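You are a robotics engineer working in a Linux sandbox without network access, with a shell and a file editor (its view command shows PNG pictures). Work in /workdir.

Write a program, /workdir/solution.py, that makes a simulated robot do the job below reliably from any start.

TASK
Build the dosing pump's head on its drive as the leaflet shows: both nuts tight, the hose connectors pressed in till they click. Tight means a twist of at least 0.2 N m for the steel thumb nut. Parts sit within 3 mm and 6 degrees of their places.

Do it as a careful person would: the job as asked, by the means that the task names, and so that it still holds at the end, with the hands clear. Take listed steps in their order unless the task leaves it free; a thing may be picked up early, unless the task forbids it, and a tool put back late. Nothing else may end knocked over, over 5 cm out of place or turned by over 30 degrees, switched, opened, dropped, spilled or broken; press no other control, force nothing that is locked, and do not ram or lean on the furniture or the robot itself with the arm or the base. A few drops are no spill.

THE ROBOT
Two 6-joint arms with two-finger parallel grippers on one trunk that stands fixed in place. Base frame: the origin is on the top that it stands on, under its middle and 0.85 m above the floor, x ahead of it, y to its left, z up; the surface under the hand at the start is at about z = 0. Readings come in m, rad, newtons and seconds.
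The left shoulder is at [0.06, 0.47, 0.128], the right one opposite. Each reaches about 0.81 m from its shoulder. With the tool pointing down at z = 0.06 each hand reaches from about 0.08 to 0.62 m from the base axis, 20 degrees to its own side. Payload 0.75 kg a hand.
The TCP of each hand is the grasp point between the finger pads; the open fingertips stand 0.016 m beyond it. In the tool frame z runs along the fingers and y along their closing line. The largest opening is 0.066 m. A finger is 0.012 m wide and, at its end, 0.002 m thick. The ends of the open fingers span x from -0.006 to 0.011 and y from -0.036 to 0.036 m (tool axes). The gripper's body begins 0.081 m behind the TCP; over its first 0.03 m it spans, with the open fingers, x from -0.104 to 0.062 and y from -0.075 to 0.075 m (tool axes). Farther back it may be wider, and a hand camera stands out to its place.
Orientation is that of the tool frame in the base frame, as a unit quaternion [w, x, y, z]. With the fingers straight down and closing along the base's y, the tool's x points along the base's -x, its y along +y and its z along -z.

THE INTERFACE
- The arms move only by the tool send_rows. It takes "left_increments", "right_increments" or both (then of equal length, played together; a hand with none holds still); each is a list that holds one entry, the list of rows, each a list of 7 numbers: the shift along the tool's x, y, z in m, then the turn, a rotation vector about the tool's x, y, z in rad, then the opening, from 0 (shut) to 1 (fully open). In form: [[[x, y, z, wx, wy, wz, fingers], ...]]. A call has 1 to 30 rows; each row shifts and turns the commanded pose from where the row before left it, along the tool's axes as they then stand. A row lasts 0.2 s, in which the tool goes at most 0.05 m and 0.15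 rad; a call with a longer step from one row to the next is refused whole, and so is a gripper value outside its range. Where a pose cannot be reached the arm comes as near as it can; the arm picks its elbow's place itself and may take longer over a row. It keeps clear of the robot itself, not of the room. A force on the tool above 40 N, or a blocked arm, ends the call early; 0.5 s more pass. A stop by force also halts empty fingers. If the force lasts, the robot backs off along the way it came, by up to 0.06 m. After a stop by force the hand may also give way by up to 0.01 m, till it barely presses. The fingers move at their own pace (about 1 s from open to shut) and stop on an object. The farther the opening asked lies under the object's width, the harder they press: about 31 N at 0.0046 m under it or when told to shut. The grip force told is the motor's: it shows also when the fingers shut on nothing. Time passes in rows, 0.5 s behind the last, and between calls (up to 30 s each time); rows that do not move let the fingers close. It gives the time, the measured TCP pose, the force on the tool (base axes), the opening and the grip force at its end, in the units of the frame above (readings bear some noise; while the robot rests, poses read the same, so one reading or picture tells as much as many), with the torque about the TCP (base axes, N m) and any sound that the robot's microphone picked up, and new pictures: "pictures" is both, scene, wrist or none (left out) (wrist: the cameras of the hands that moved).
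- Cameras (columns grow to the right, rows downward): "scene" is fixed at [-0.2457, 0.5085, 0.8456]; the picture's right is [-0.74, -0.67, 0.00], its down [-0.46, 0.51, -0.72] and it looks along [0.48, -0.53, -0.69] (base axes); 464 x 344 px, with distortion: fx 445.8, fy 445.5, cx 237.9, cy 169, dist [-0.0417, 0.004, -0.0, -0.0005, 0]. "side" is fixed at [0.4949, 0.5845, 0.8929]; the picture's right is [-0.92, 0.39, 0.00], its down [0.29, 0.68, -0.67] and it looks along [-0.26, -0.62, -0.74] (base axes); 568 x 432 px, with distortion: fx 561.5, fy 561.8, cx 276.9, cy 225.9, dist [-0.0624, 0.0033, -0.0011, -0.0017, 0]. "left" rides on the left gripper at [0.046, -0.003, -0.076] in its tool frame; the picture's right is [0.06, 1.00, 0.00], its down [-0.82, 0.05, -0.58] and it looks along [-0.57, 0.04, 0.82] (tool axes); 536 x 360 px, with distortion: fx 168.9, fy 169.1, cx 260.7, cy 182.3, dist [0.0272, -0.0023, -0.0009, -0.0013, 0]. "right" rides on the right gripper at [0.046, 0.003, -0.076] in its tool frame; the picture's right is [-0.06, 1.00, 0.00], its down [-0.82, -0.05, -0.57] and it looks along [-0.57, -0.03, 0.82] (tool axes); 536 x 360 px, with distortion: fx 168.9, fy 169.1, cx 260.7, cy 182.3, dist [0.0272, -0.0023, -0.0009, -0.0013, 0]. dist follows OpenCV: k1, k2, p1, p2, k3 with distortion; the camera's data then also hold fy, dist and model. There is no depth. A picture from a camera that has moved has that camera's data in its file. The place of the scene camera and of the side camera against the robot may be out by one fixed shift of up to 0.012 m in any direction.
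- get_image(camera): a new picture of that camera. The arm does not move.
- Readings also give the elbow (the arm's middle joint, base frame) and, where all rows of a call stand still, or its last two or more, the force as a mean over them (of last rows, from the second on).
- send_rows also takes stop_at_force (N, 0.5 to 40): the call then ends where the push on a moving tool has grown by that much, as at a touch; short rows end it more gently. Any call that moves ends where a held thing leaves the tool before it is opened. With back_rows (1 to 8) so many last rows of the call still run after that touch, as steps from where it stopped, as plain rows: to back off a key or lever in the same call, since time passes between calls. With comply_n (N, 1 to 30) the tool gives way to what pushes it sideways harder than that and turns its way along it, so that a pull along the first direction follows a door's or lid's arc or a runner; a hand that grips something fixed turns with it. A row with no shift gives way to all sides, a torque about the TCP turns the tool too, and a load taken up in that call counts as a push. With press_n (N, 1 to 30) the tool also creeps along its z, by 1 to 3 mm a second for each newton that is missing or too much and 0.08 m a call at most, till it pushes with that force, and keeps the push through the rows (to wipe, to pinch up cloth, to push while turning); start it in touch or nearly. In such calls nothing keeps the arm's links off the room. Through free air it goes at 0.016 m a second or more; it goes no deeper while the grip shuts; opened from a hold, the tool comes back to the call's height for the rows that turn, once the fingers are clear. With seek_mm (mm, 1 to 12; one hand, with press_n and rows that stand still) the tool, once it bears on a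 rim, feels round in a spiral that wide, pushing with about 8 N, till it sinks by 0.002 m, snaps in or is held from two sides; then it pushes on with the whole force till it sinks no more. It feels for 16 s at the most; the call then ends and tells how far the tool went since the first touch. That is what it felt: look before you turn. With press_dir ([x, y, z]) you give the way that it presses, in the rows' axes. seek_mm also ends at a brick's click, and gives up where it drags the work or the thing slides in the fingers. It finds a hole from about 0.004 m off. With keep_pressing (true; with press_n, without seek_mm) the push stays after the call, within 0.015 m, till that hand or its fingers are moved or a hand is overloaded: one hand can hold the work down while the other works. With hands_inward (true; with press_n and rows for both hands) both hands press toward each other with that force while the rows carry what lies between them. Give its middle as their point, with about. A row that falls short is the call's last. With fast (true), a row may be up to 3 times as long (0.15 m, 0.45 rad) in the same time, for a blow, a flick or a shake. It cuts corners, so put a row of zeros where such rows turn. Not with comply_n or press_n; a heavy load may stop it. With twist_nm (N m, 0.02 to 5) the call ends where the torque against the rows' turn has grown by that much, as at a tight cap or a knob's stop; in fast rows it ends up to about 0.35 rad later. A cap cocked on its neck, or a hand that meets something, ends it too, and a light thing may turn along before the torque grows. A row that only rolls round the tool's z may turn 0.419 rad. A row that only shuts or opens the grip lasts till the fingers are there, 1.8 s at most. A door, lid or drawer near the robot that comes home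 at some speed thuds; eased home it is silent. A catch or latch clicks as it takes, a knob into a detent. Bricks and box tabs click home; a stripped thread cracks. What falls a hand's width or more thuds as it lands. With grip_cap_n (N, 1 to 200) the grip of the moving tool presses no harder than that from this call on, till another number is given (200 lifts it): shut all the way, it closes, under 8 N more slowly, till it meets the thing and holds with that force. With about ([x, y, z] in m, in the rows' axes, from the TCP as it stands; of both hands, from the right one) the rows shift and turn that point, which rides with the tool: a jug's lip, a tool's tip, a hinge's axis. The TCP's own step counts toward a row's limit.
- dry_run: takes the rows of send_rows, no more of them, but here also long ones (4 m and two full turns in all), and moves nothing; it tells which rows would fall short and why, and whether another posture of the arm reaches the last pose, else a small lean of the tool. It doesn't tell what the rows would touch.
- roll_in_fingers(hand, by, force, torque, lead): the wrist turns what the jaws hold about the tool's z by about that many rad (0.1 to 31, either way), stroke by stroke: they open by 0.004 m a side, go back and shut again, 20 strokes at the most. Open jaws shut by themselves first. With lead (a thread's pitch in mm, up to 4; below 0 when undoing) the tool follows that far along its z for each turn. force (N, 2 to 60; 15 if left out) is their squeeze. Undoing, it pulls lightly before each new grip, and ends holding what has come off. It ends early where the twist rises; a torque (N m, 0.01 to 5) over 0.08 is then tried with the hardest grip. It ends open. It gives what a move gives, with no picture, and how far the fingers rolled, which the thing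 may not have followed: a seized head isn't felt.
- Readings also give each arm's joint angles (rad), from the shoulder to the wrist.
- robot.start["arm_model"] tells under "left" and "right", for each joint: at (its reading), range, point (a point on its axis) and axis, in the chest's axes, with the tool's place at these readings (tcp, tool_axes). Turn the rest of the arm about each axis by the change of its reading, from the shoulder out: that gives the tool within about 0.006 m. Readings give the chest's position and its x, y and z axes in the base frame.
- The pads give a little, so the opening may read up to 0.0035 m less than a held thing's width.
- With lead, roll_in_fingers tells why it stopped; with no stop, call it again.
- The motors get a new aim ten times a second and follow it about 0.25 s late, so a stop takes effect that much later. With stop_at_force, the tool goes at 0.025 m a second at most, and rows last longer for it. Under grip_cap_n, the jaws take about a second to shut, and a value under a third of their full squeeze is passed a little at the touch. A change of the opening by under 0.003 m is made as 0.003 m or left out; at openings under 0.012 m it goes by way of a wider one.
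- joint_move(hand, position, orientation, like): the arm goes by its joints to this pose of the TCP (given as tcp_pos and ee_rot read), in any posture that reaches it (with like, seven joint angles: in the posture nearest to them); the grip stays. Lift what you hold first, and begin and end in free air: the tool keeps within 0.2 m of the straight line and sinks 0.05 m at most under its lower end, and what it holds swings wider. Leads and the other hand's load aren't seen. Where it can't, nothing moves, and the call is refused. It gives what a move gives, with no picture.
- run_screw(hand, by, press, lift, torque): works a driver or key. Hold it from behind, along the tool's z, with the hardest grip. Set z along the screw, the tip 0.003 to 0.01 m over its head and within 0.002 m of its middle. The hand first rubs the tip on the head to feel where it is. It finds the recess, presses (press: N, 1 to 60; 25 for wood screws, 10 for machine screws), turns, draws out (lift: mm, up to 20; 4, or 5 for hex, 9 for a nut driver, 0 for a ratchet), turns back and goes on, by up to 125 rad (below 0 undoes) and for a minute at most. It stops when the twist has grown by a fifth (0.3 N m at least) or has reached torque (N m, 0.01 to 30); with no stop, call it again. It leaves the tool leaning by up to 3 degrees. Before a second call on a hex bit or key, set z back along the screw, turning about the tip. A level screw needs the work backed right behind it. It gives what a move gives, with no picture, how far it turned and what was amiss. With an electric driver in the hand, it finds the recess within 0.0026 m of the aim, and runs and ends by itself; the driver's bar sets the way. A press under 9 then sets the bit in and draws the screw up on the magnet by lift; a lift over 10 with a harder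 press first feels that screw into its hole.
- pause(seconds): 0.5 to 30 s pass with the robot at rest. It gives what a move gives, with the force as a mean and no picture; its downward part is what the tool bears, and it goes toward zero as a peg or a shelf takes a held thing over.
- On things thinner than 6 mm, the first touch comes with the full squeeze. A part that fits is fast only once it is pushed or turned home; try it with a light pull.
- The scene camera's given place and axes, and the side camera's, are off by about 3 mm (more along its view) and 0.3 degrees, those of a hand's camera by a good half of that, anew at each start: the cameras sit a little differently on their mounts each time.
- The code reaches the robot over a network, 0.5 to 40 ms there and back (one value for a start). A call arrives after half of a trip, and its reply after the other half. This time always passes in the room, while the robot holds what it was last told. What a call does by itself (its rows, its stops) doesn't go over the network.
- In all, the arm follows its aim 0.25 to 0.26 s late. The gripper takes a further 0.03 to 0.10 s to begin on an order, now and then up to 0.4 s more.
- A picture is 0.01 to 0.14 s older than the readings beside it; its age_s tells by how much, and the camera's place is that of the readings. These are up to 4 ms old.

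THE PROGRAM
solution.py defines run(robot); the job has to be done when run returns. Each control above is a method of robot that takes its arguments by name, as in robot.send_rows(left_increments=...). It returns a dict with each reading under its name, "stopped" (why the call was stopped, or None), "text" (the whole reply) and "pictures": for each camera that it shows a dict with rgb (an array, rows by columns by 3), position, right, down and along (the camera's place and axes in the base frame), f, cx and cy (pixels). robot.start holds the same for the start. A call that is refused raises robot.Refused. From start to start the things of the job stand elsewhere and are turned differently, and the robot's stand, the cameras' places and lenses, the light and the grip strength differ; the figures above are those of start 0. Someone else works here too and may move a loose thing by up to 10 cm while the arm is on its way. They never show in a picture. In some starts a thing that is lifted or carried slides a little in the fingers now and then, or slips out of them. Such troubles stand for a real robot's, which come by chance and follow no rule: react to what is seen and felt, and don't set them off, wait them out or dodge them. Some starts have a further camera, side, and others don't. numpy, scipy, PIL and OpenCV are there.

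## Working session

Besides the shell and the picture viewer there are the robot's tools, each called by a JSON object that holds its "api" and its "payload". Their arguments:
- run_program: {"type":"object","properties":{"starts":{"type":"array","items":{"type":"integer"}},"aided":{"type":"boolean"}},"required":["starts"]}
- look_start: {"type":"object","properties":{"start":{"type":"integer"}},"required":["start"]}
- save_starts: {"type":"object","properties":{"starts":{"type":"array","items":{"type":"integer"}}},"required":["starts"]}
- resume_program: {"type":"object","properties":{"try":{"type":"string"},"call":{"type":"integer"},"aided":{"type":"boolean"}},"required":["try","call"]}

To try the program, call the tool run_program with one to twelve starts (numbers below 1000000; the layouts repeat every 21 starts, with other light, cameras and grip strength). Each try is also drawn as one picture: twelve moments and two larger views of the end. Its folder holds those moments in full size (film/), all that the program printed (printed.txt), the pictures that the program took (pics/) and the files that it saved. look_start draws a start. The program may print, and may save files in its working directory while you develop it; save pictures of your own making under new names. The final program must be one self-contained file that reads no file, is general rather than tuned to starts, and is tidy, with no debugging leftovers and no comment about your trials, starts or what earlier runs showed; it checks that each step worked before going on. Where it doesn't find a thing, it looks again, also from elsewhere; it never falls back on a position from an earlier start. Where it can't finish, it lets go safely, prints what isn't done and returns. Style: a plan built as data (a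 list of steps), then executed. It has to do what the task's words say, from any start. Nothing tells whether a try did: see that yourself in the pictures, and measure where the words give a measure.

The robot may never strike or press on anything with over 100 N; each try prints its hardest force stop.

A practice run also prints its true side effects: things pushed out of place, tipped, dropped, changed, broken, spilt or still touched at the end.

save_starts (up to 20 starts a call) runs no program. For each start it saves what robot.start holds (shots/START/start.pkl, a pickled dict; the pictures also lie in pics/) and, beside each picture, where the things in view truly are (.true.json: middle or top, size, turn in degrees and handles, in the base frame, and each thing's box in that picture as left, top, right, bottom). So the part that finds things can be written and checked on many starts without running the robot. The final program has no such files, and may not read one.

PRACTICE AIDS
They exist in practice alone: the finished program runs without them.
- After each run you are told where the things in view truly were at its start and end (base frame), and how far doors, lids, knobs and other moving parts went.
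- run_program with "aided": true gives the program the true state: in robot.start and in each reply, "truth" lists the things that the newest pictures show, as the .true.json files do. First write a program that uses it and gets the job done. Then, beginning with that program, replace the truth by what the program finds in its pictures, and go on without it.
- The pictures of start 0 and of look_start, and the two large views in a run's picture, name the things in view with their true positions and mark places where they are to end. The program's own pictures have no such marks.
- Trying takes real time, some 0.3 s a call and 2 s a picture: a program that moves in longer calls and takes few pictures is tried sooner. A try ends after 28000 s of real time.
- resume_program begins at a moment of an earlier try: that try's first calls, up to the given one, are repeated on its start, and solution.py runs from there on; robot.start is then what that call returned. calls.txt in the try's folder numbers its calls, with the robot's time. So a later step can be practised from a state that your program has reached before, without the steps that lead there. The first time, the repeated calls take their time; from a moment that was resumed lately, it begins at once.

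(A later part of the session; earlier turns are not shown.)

View /workdir/v/all0.png

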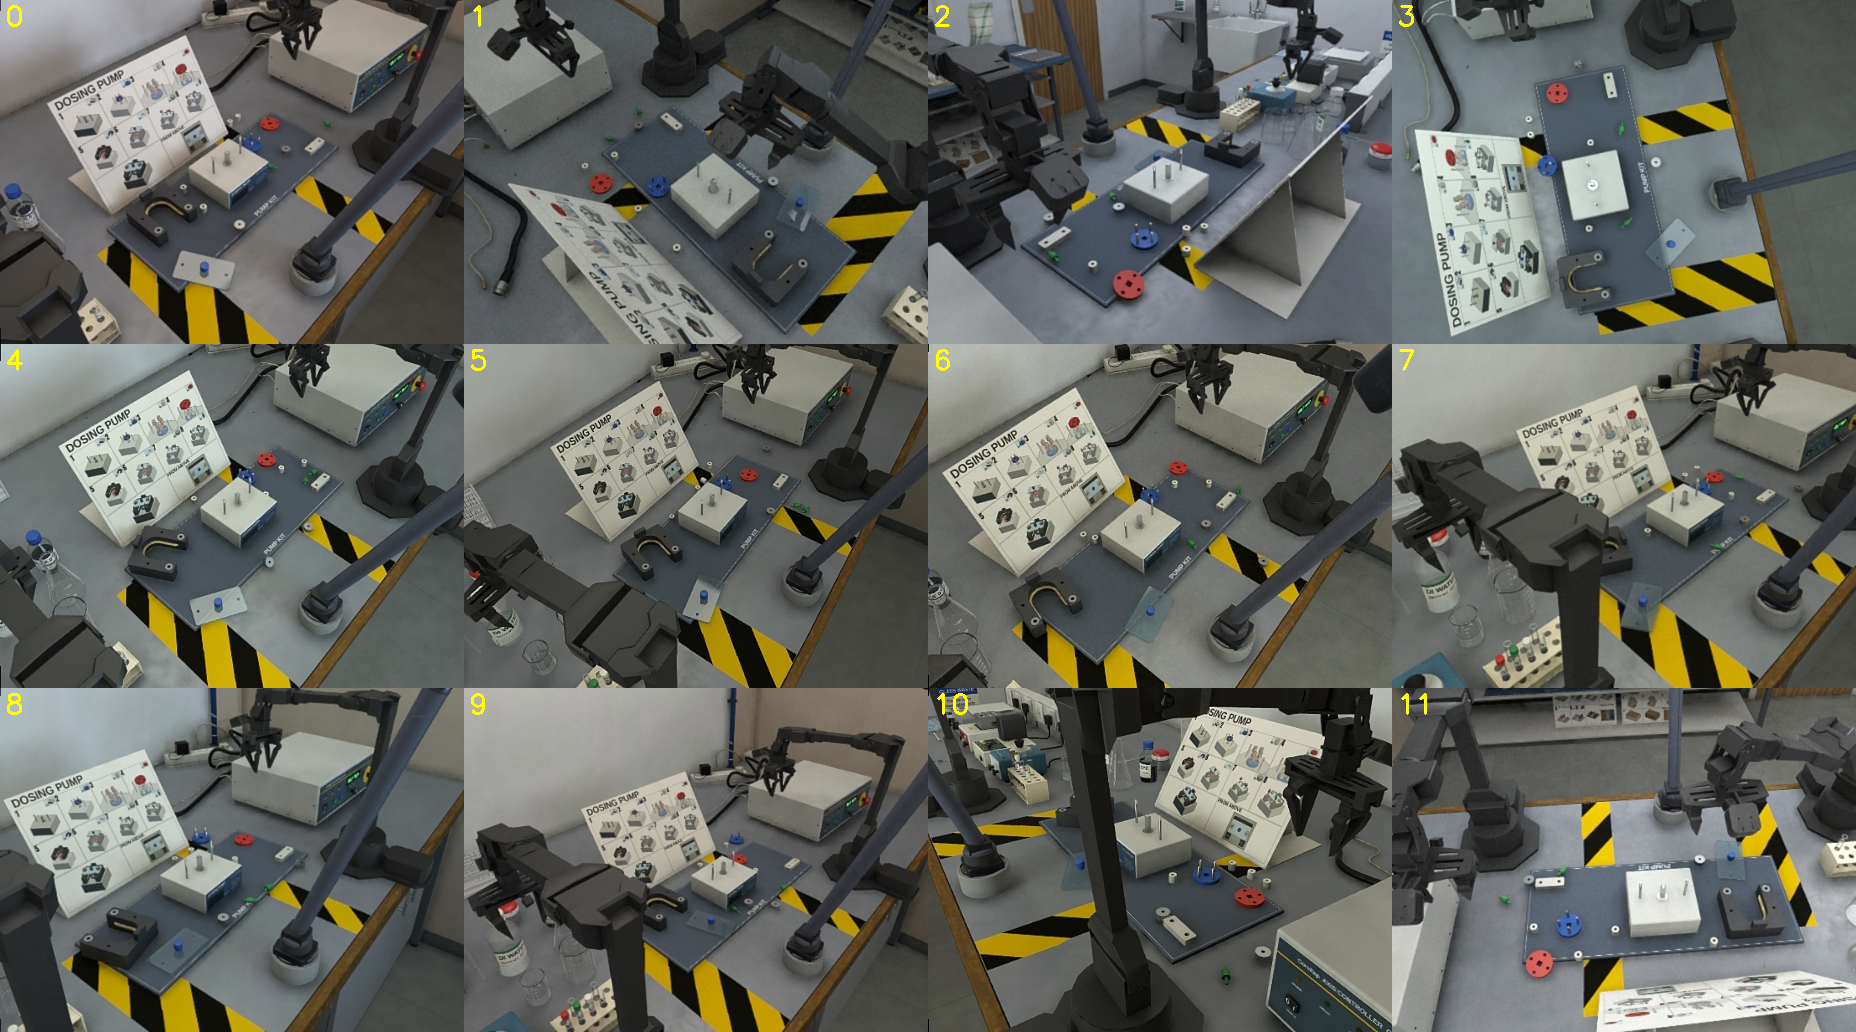

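View /workdir/v/all1.png

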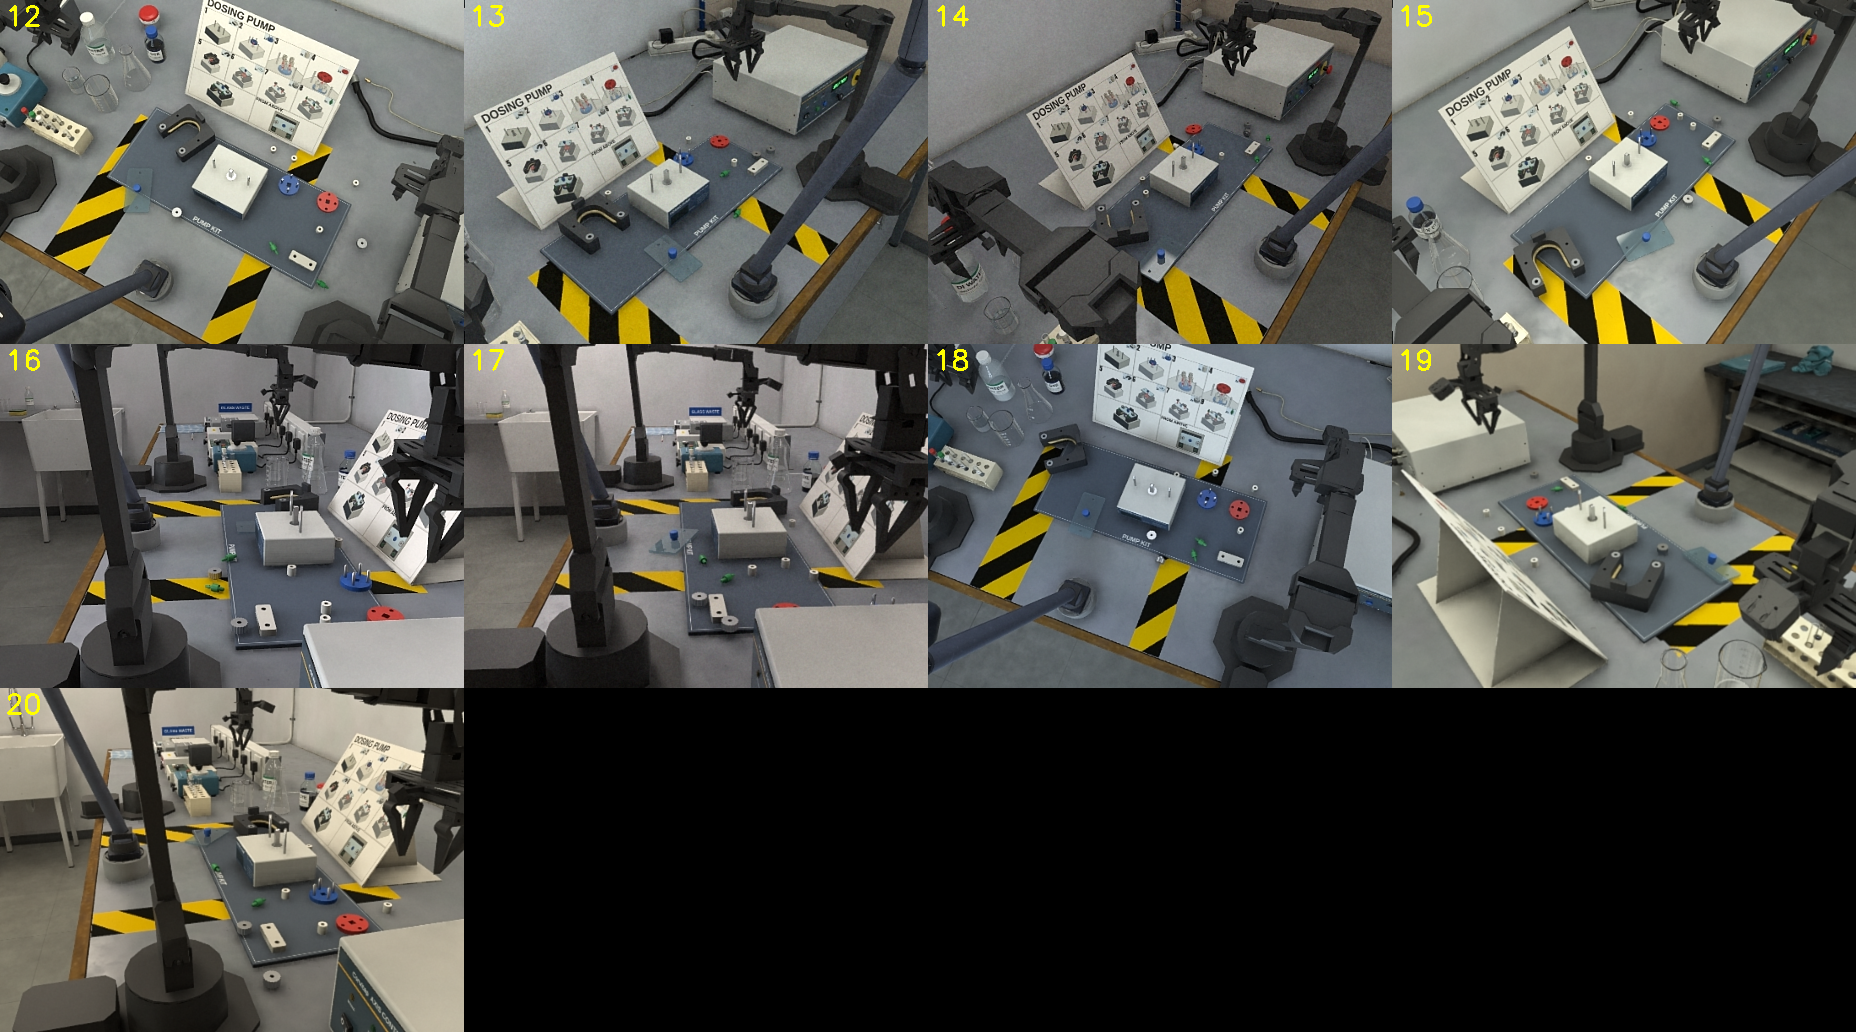

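{"api": "look_start", "payload": {"start": 3}}

```text
clock: 0.0
left_tcp_pos: [0.3955, 0.4705, 0.2033]
left_ee_rot: [-0.007, 0.0, 1.0, 0.0]
left_force: [0.1, 0.9, 0.1]
left_wrist_torque: [-0.01, -0.01, 0.0]
left_opening: 0.066
left_grasp_force: 0.2
left_joint angles: [-0.002, -0.066, 0.0, 1.731, 0.0, 1.491, -0.003]
left_elbow: [0.1, 0.4701, 0.4311]
right_tcp_pos: [0.3952, -0.4696, 0.2032]
right_ee_rot: [-0.007, -0.003, 1.0, -0.002]
right_force: [-0.4, 0.3, 0.9]
right_wrist_torque: [0.01, 0.04, -0.03]
right_opening: 0.066
right_grasp_force: 0.1
right_joint angles: [0.003, -0.066, 0.0, 1.731, -0.003, 1.491, -0.003]
right_elbow: [0.099, -0.4701, 0.431]
chest position: [0.0, 0.0001, 0.128]
chest axes: [[1.0, 0.0, 0.0], [0.0, 1.0, 0.0], [0.0, 0.0, 1.0]]
pictures: runs/003_start3/pics/000_scene.png, runs/003_start3/pics/000_right.png, runs/003_start3/pics/000_left.png, runs/003_start3/pics/000_side.png
```

```bash
cd /workdir; cat > solution.py <<'EOF'
import numpy as np, pickle, time
from scipy.spatial.transform import Rotation as Rot
def q2R(q): return Rot.from_quat([q[1],q[2],q[3],q[0]]).as_matrix()
def R2q(R):
    q=Rot.from_matrix(R).as_quat(); return [q[3],q[0],q[1],q[2]]
DOWN=np.diag([-1.,1,-1])
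def Rz(a): return Rot.from_euler('z',a,degrees=True).as_matrix()
def Ry(a): return Rot.from_euler('y',a,degrees=True).as_matrix()
LOG=[]
def run(robot):
    last=robot.start
    h='right'
    cp=np.array(last[h+'_tcp_pos']); cR=q2R(last[h+'_ee_rot'])
    def go(p,R,pic='wrist',g=1.0):
        nonlocal cp,cR,last
        p=np.array(p,float)
        rv=Rot.from_matrix(cR.T@R).as_rotvec()
        n=int(max(1,np.ceil(np.linalg.norm(p-cp)/0.03),np.ceil(np.linalg.norm(rv)/0.12)))
        rows=[];Rk=cR
        for i in range(n):
            rows.append([*(Rk.T@(p-cp)/n),*(rv/n),g]); Rk=Rk@Rot.from_rotvec(rv/n).as_matrix()
        rows+= [[0,0,0,0,0,0,g]]*2
        t=time.time()
        last=robot.send_rows(**{h+'_increments':[rows]},pictures=pic)
        cp,cR=p,R
        e=Rot.from_matrix(q2R(last[h+'_ee_rot'])@R.T).as_rotvec()
        print('go',p,'err',np.round((np.array(last[h+'_tcp_pos'])-p)*1000,1),np.round(np.degrees(e),2),last[h+'_force'],last['stopped'],round(time.time()-t,2))
        LOG.append((p,R,last))
    go([0.33,-0.40,0.25],DOWN)
    print(last['text']); print(last.keys())
    go([0.33,-0.25,0.25],DOWN)
    go([0.36,-0.12,0.27],Ry(-30)@DOWN)
    go([0.44,-0.15,0.25],Ry(-20)@DOWN)
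    go([0.44,-0.05,0.25],Ry(-20)@DOWN)
    go([0.44,0.05,0.25],Ry(-20)@DOWN)
    go([0.44,0.05,0.18],Ry(-20)@DOWN)
    go([0.44,-0.05,0.18],Ry(-20)@DOWN)
    go([0.44,-0.15,0.18],Ry(-20)@DOWN)
    go([0.33,-0.087,0.18],DOWN)
    go([0.33,-0.087,0.16],Rz(50)@DOWN)
    go([0.355,0.10,0.16],Rz(50)@DOWN)
    go([0.355,0.10,0.11],Rz(50)@DOWN)
    go([0.355,0.10,0.18],Rz(50)@DOWN)
    go([0.37,-0.23,0.18],Rz(30)@DOWN)
    go([0.37,-0.23,0.08],Rz(30)@DOWN)
    go([0.265,-0.463,0.08],DOWN)
    go([0.265,-0.463,0.04],DOWN)
    go([0.265,-0.463,0.2],DOWN)
    pickle.dump(LOG,open('log.pkl','wb'))
EOF
```

```text
(no output)
```

{"api": "run_program", "payload": {"starts": [0], "aided": true}}

```text
start 0: the program ran to its end; ended at 35 s after 19 calls; force stops 2, the hardest at 40 N; side effects: none; picture: runs/004_start0/film.png
truly, at the start (base frame, m): pump drive middle [0.323, -0.087, 0.067], turned -90.0 degrees; pump rotor middle [0.369, -0.229, 0.025], turned -45.0 degrees; pump roller middle [0.301, 0.029, 0.017], turned -4.0 degrees; pump roller middle [0.385, 0.016, 0.017], turned -99.0 degrees; pump roller middle [0.487, -0.305, 0.009], turned 10.0 degrees; pump roller middle [0.488, -0.27, 0.009], turned -25.0 degrees; rotor disc middle [0.391, -0.339, 0.013], turned 145.0 degrees; tube cassette middle [0.355, 0.113, 0.038], turned -90.0 degrees; pump cover middle [0.177, 0.149, 0.021], turned 30.0 degrees; steel thumb nut middle [0.199, 0.011, 0.016], turned -22.0 degrees; hose connector middle [0.274, -0.198, 0.015], turned -74.0 degrees; steel thumb nut middle [0.282, -0.273, 0.016], turned -180.0 degrees; hose connector middle [0.265, -0.463, 0.007], turned 175.0 degrees; water bottle cap middle [0.52, 0.49, 0.164], turned -85.0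 degrees; small beaker middle [0.39, 0.495, 0.034], turned -120.0 degrees; lab beaker middle [0.38, 0.39, 0.048], turned -70.0 degrees
truly, at the end (base frame, m): pump drive middle [0.323, -0.087, 0.067], turned -90.0 degrees; pump rotor middle [0.369, -0.229, 0.025], turned -45.0 degrees; pump roller middle [0.301, 0.029, 0.017], turned -4.0 degrees; pump roller middle [0.385, 0.016, 0.017], turned -99.0 degrees; pump roller middle [0.487, -0.305, 0.009], turned 10.0 degrees; pump roller middle [0.488, -0.27, 0.009], turned -25.0 degrees; rotor disc middle [0.391, -0.339, 0.013], turned 145.0 degrees; tube cassette middle [0.355, 0.113, 0.038], turned -90.0 degrees; pump cover middle [0.177, 0.149, 0.021], turned 30.0 degrees; steel thumb nut middle [0.199, 0.011, 0.016], turned -22.0 degrees; hose connector middle [0.274, -0.198, 0.015], turned -74.0 degrees; steel thumb nut middle [0.282, -0.273, 0.016], turned -180.0 degrees; hose connector middle [0.265, -0.463, 0.007], turned 175.0 degrees; water bottle cap middle [0.52, 0.49, 0.164], turned -85.0 degrees; small beaker middle [0.39, 0.495, 0.034], turned -120.0 degrees; lab beaker middle [0.38, 0.39, 0.048], turned -70.0 degrees
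 'left_tcp_pos', 'left_ee_rot', 'left_force', 'left_mean force', 'left_wrist_torque', 'left_opening', 'left_grasp_force', 'left_joint angles', 'left_elbow', 'right_tcp_pos', 'right_ee_rot', 'right_force', 'right_mean force', 'right_wrist_torque', 'right_opening', 'right_grasp_force', 'right_joint angles', 'right_elbow', "right joints allow a turn about the tool's z of", 'chest position', 'chest axes', 'truth', 'pictures'])
go [ 0.33 -0.25  0.25] err [-1.8 -1.2 -1.2] [-0.23 -0.23 -0.11] [-6.0, -5.2, -4.4] None 2.94
go [ 0.36 -0.12  0.27] err [-1.9 -2.8 -3. ] [-1.03 -0.13 -0.16] [-4.5, -8.3, -3.8] None 3.23
go [ 0.44 -0.15  0.25] err [-1.5 -1.7 -1.9] [-0.6  -0.15  0.13] [-8.0, -7.4, -5.2] None 2.63
go [ 0.44 -0.05  0.25] err [-0.4 -2.8 -2.5] [-0.6  -0.04  0.13] [-4.6, -5.2, -2.2] None 2.67
go [0.44 0.05 0.25] err [  -0.3 -101.8   -3.5] [-0.56 -0.04 -0.1 ] [-2.5, -3.5, -0.4] None 1.92
go [0.44 0.05 0.18] err [ 1.000e-01 -1.025e+02 -1.620e+01] [-1.73  0.66 -0.07] [12.3, 16.0, 2.8] None 2.71
go [ 0.44 -0.05  0.18] err [  -0.7 -101.6  -10.9] [-1.37  0.55 -0.13] [9.1, 9.1, 1.1] None 3.18
go [ 0.44 -0.15  0.18] err [  -0.3 -101.3   -8. ] [-0.9   0.55 -0.16] [8.8, 6.6, 1.5] None 2.51
go [ 0.33  -0.087  0.18 ] err [  -1.8 -105.1   -3. ] [-0.69 -0.57 -0.11] [-6.1, -6.5, -3.8] None 3.48
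go [ 0.33  -0.087  0.16 ] err [  -0.5 -102.2    1.8] [-0.17 -0.46  0.05] [0.2, 1.4, 3.7] None 3.73
go [0.355 0.1   0.16 ] err [   0.4 -104.2   -3.7] [-0.67 -0.19  0.16] [-9.7, -15.3, -4.9] None 3.52
go [0.355 0.1   0.11 ] err [   1.1 -103.3  -18.2] [-1.88  0.51  0.31] [11.8, 18.2, 0.9] None 2.47
go [0.355 0.1   0.18 ] err [ 1.000e-01 -1.046e+02 -4.700e+00] [-0.67 -0.19  0.05] [-4.2, -6.2, -1.3] None 2.87
go [ 0.37 -0.23  0.18] err [  -0.3 -100.9   -3.3] [-0.59  0.43  0.13] [8.3, 3.7, 1.4] None 4.92
go [ 0.37 -0.23  0.08] err [   0.9 -101.3    2.4] [-0.07 -0.61  0.13] [0.5, 0.4, 4.3] None 2.34
go [ 0.265 -0.463  0.08 ] err [ 31.3 -17.1   1. ] [ 2.76 -1.84 16.21] [-5.3, 0.7, 0.0] stopped in row 9 (right hand): the force on the tool passed its limit at 40 N (the readings are from after the stop); the commanded pose is now the measured one 4.22
go [ 0.265 -0.463  0.04 ] err [ 37.7 -17.8  37.1] [ 2.18 -3.22 14.02] [-1.6, 0.7, 3.8] stopped in row 3 (right hand): the force on the tool passed its limit at 40 N (the readings are from after the stop); the commanded pose is now the measured one 2.17
go [ 0.265 -0.463  0.2  ] err [ 28.9 -23.3  33.3] [ 2.99 -2.41 14.36] [-0.1, 0.2, -5.2] None 3.75
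```

```bash
cd /workdir; ls runs/004_start0 runs/004_start0/pics | head -60; head -32 runs/004_start0/printed.txt | cut -c1-300; head -8 runs/004_start0/calls.txt | cut -c1-300; python3 -c "
import pickle
L=pickle.load(open('runs/004_start0/log.pkl','rb'))
print([l for l in L[4][2]['text'].split('\n') if not l.startswith(('left','chest'))])
"
```

```text
runs/004_start0:
calls.txt
film
film.png
log.pkl
pics
printed.txt
solution.py

runs/004_start0/pics:
000_left.json
000_left.png
000_right.json
000_right.png
000_scene.json
000_scene.png
000_side.json
000_side.png
001_right.json
001_right.png
002_right.json
002_right.png
003_right.json
003_right.png
005_right.json
005_right.png
006_right.json
006_right.png
007_right.json
007_right.png
008_right.json
008_right.png
010_right.json
010_right.png
011_right.json
011_right.png
012_right.json
012_right.png
014_right.json
014_right.png
015_right.json
015_right.png
016_right.json
016_right.png
018_right.json
018_right.png
019_right.json
019_right.png
020_right.json
020_right.png
022_right.json
022_right.png
023_right.json
023_right.png
024_right.json
024_right.png
go [ 0.33 -0.4   0.25] err [ 2.1 -1.4 -1.6] [-0.23  0.   -0.23] [5.7, 1.2, 3.6] None 2.73
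clock: 1.7
left_tcp_pos: [0.3954, 0.4699, 0.2036]
left_ee_rot: [-0.007, 0.002, 1.0, 0.001]
left_force: [-2.4, 0.1, -0.8]
left_mean force: [-3.33, -0.18, -1.96]
left_wrist_torque: [0.02, -0.22, 0.02]
left_opening: 0.0659
left_grasp_force: 0.0
left_joint angles: [0.002, -0.066, 0.0, 1.73, -0.002, 1.492, -0.003]
left_elbow: [0.1001, 0.4698, 0.4309]
right_tcp_pos: [0.3321, -0.4014, 0.2484]
right_ee_rot: [0.0, 0.002, 1.0, -0.002]
right_force: [5.7, 1.2, 3.6]
right_mean force: [6.93, 0.99, 3.3]
right_wrist_torque: [0.04, -0.04, 0.02]
right_opening: 0.0659
right_grasp_force: 0.1
right_joint angles: [0.248, -0.257, 0.0, 1.778, -0.003, 1.623, 0.251]
right_elbow: [0.042, -0.4751, 0.4329]
right joints allow a turn about the tool's z of: [2.793, -3.316]
chest position: [0.0, -0.0001, 0.1281]
chest axes: [[1.0, 0.0, 0.0], [0.0, 1.0, 0.0], [0.0, 0.0, 1.0]]
dict_keys(['stopped', 'text', 'clock', 'left_tcp_pos', 'left_ee_rot', 'left_force', 'left_mean force', 'left_wrist_torque', 'left_opening', 'left_grasp_force', 'left_joint angles', 'left_elbow', 'right_tcp_pos', 'right_ee_rot', 'right_force', 'right_mean force', 'right_wrist_torque', 'right_opening'
go [ 0.33 -0.25  0.25] err [-1.8 -1.2 -1.2] [-0.23 -0.23 -0.11] [-6.0, -5.2, -4.4] None 2.94
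go [ 0.36 -0.12  0.27] err [-1.9 -2.8 -3. ] [-1.03 -0.13 -0.16] [-4.5, -8.3, -3.8] None 3.23
go [ 0.44 -0.15  0.25] err [-1.5 -1.7 -1.9] [-0.6  -0.15  0.13] [-8.0, -7.4, -5.2] None 2.63
go [ 0.44 -0.05  0.25] err [-0.4 -2.8 -2.5] [-0.6  -0.04  0.13] [-4.6, -5.2, -2.2] None 2.67
go [0.44 0.05 0.25] err [  -0.3 -101.8   -3.5] [-0.56 -0.04 -0.1 ] [-2.5, -3.5, -0.4] None 1.92
go [0.44 0.05 0.18] err [ 1.000e-01 -1.025e+02 -1.620e+01] [-1.73  0.66 -0.07] [12.3, 16.0, 2.8] None 2.71
go [ 0.44 -0.05  0.18] err [  -0.7 -101.6  -10.9] [-1.37  0.55 -0.13] [9.1, 9.1, 1.1] None 3.18
go [ 0.44 -0.15  0.18] err [  -0.3 -101.3   -8. ] [-0.9   0.55 -0.16] [8.8, 6.6, 1.5] None 2.51
1 1.7 s send_rows
2 3.9 s send_rows
3 5.8 s send_rows
4 7.3 s send_rows
5 8.8 s send_rows
6 9.5 s send_rows
7 11.0 s send_rows
8 12.8 s send_rows
['clock: 8.8', 'right_tcp_pos: [0.4396, -0.0528, 0.2475]', 'right_ee_rot: [0.174, -0.002, 0.985, -0.005]', 'right_force: [-4.6, -5.2, -2.2]', 'right_wrist_torque: [0.19, -0.07, 0.13]', 'right_opening: 0.0659', 'right_grasp_force: 0.1', 'right_joint angles: [0.932, 0.812, 0.0, 0.262, -0.295, 1.852, 0.815]', 'right_elbow: [0.2141, -0.2619, 0.2909]', 'right hand out of reach, approached as far as the arm can: row 4 (row 4: the arm is stretched; short by 0.004 m and 0.0 rad)', "right joints allow a turn about the tool's z of: [2.269, -3.84]"]
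```

```bash
cd /workdir; cat > tl.py <<'EOF'
import numpy as np, cv2, json, glob, pickle, sys
def sheet(files,out,cols=3,s=1.0,rot=True,crop=None):
    ims=[]
    for f in files:
        im=cv2.imread(f) if isinstance(f,str) else f
        if crop: im=im[crop[1]:crop[3],crop[0]:crop[2]]
        if rot: im=im[::-1,::-1]
        im=cv2.resize(im,None,fx=s,fy=s,interpolation=cv2.INTER_CUBIC)
        if isinstance(f,str): cv2.putText(im,f.split('/')[-1][:-4],(4,14),0,0.5,(0,255,255),1)
        ims.append(im)
    H=max(i.shape[0] for i in ims);W=max(i.shape[1] for i in ims)
    ims=[cv2.copyMakeBorder(i,0,H-i.shape[0],0,W-i.shape[1],0) for i in ims]
    while len(ims)%cols: ims.append(ims[0]*0)
    cv2.imwrite(out,np.vstack([np.hstack(ims[i:i+cols]) for i in range(0,len(ims),cols)]))
EOF
python3 -c "
from tl import *
f=sorted(glob.glob('runs/004_start0/pics/0*_right.png'))[1:]
sheet([f[i] for i in [1,2,3,4,6,7,9,10,12]],'v/a.png',3,1.0)
"
```

```text
(no output)
```

View /workdir/v/a.png

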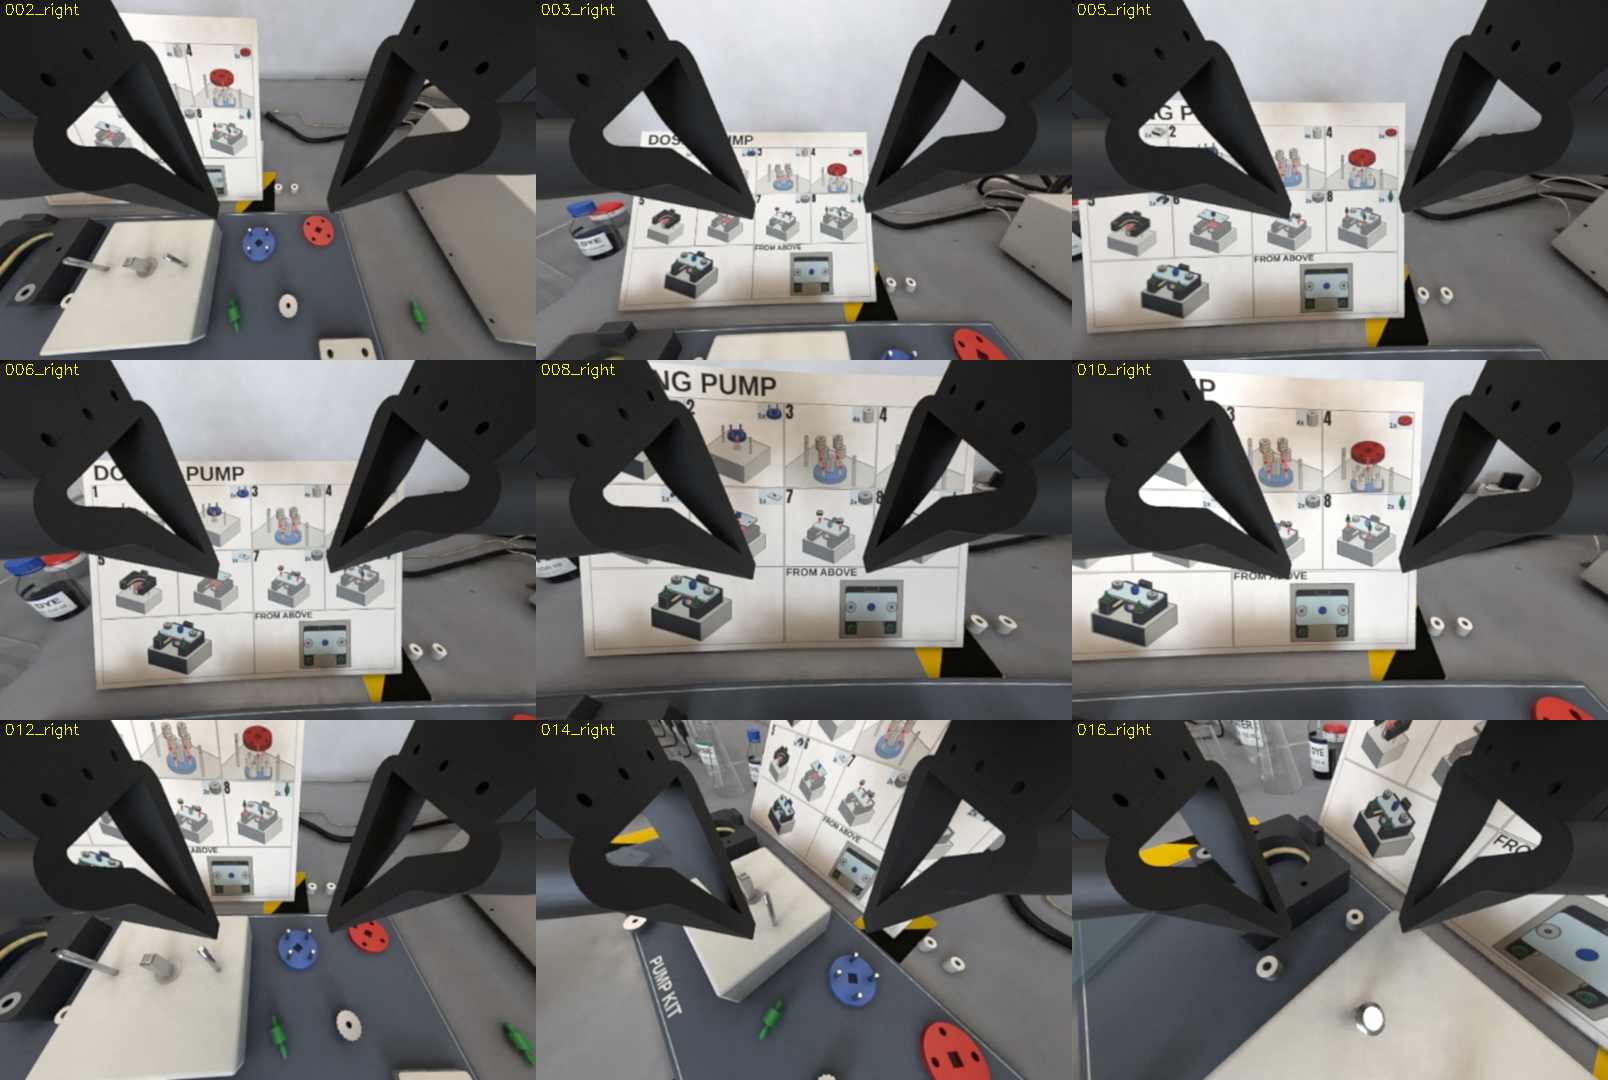

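View /workdir/runs/003_start3/pics/000_scene.png

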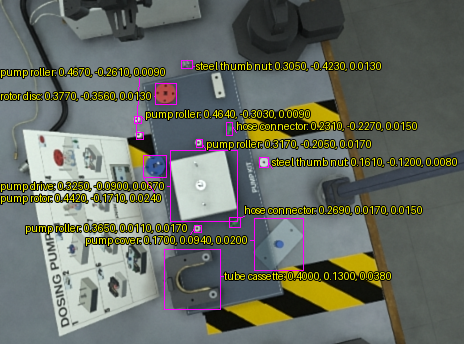

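```bash
cd /workdir; python3 -c "
from tl import *
P='runs/004_start0/pics/'
a=cv2.imread(P+'008_right.png')[::-1,::-1]; b=cv2.imread(P+'010_right.png')[::-1,::-1]; c=cv2.imread(P+'006_right.png')[::-1,::-1]
sheet([a[30:295,100:380].copy(),b[30:295,100:380].copy()],'v/a.png',2,3.2,rot=False)
"
```

```text
(no output)
```

View /workdir/v/a.png

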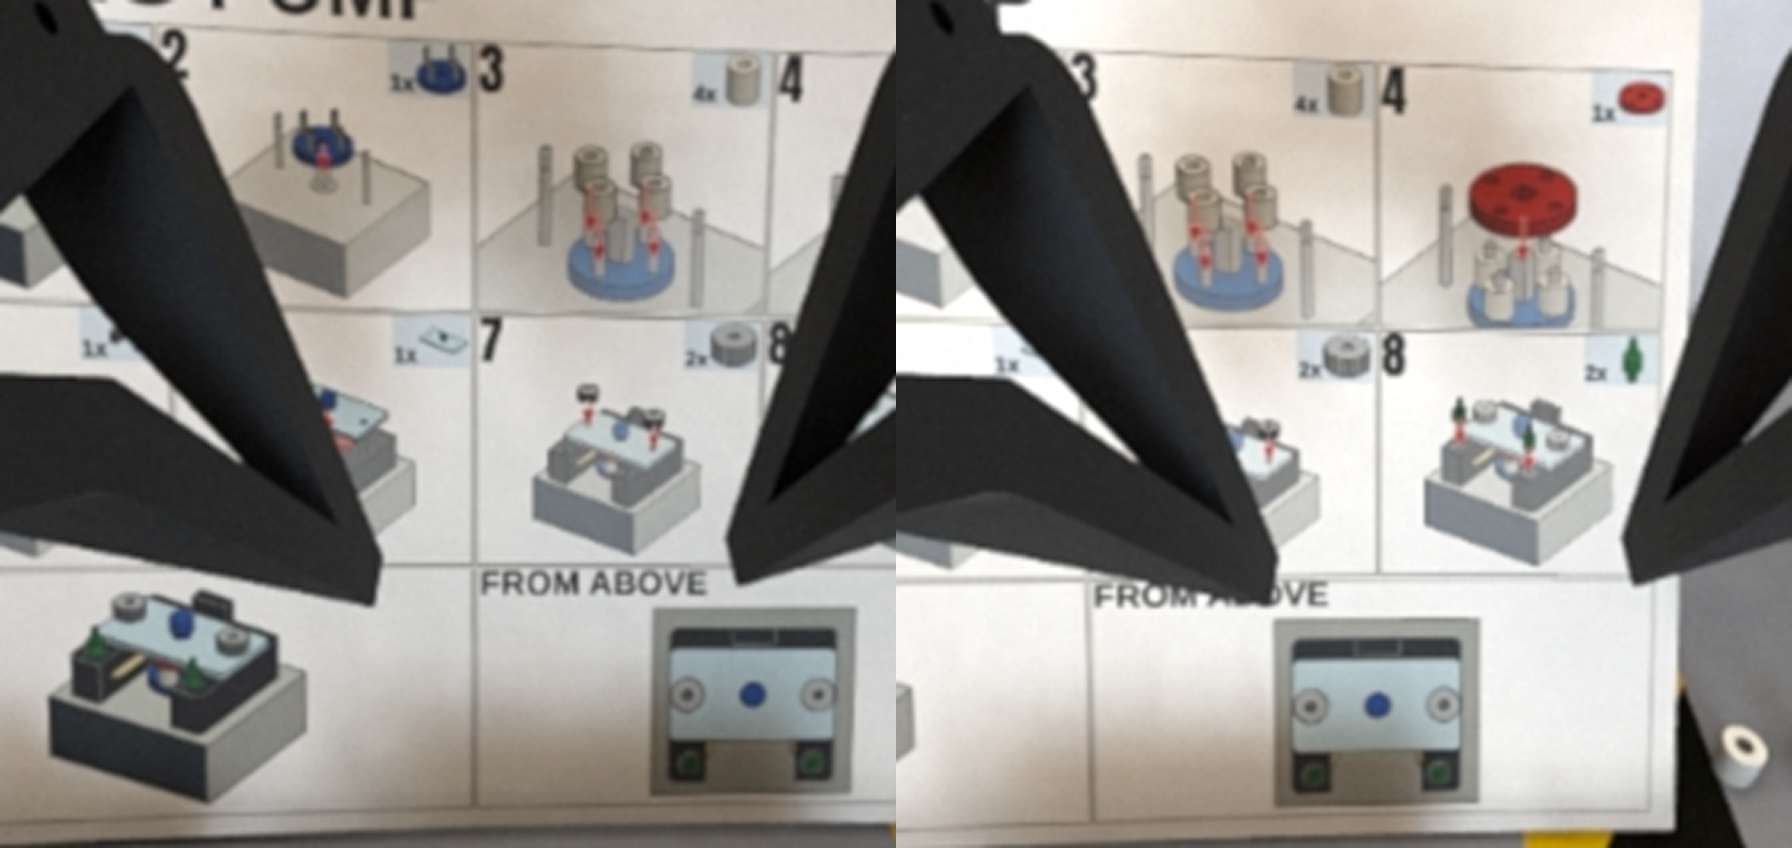

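```bash
cd /workdir; python3 -c "
from tl import *
P='runs/004_start0/pics/'
f=sorted(glob.glob(P+'0*_right.png'))[1:]
sheet(f[13:19],'v/a.png',3,1.0)
a=cv2.imread(P+'014_right.png')[::-1,::-1]; b=cv2.imread(P+'012_right.png')[::-1,::-1]
sheet([a[200:340,200:380].copy(),b[200:360,40:400].copy()],'v/b.png',2,3.0,rot=False)
"; ls runs/004_start0/film
```

```text
00_0s.png
01_6s.png
02_6s.png
03_11s.png
04_16s.png
05_16s.png
06_23s.png
07_23s.png
08_29s.png
09_35s.png
10_35s.png
11_35s.png
```

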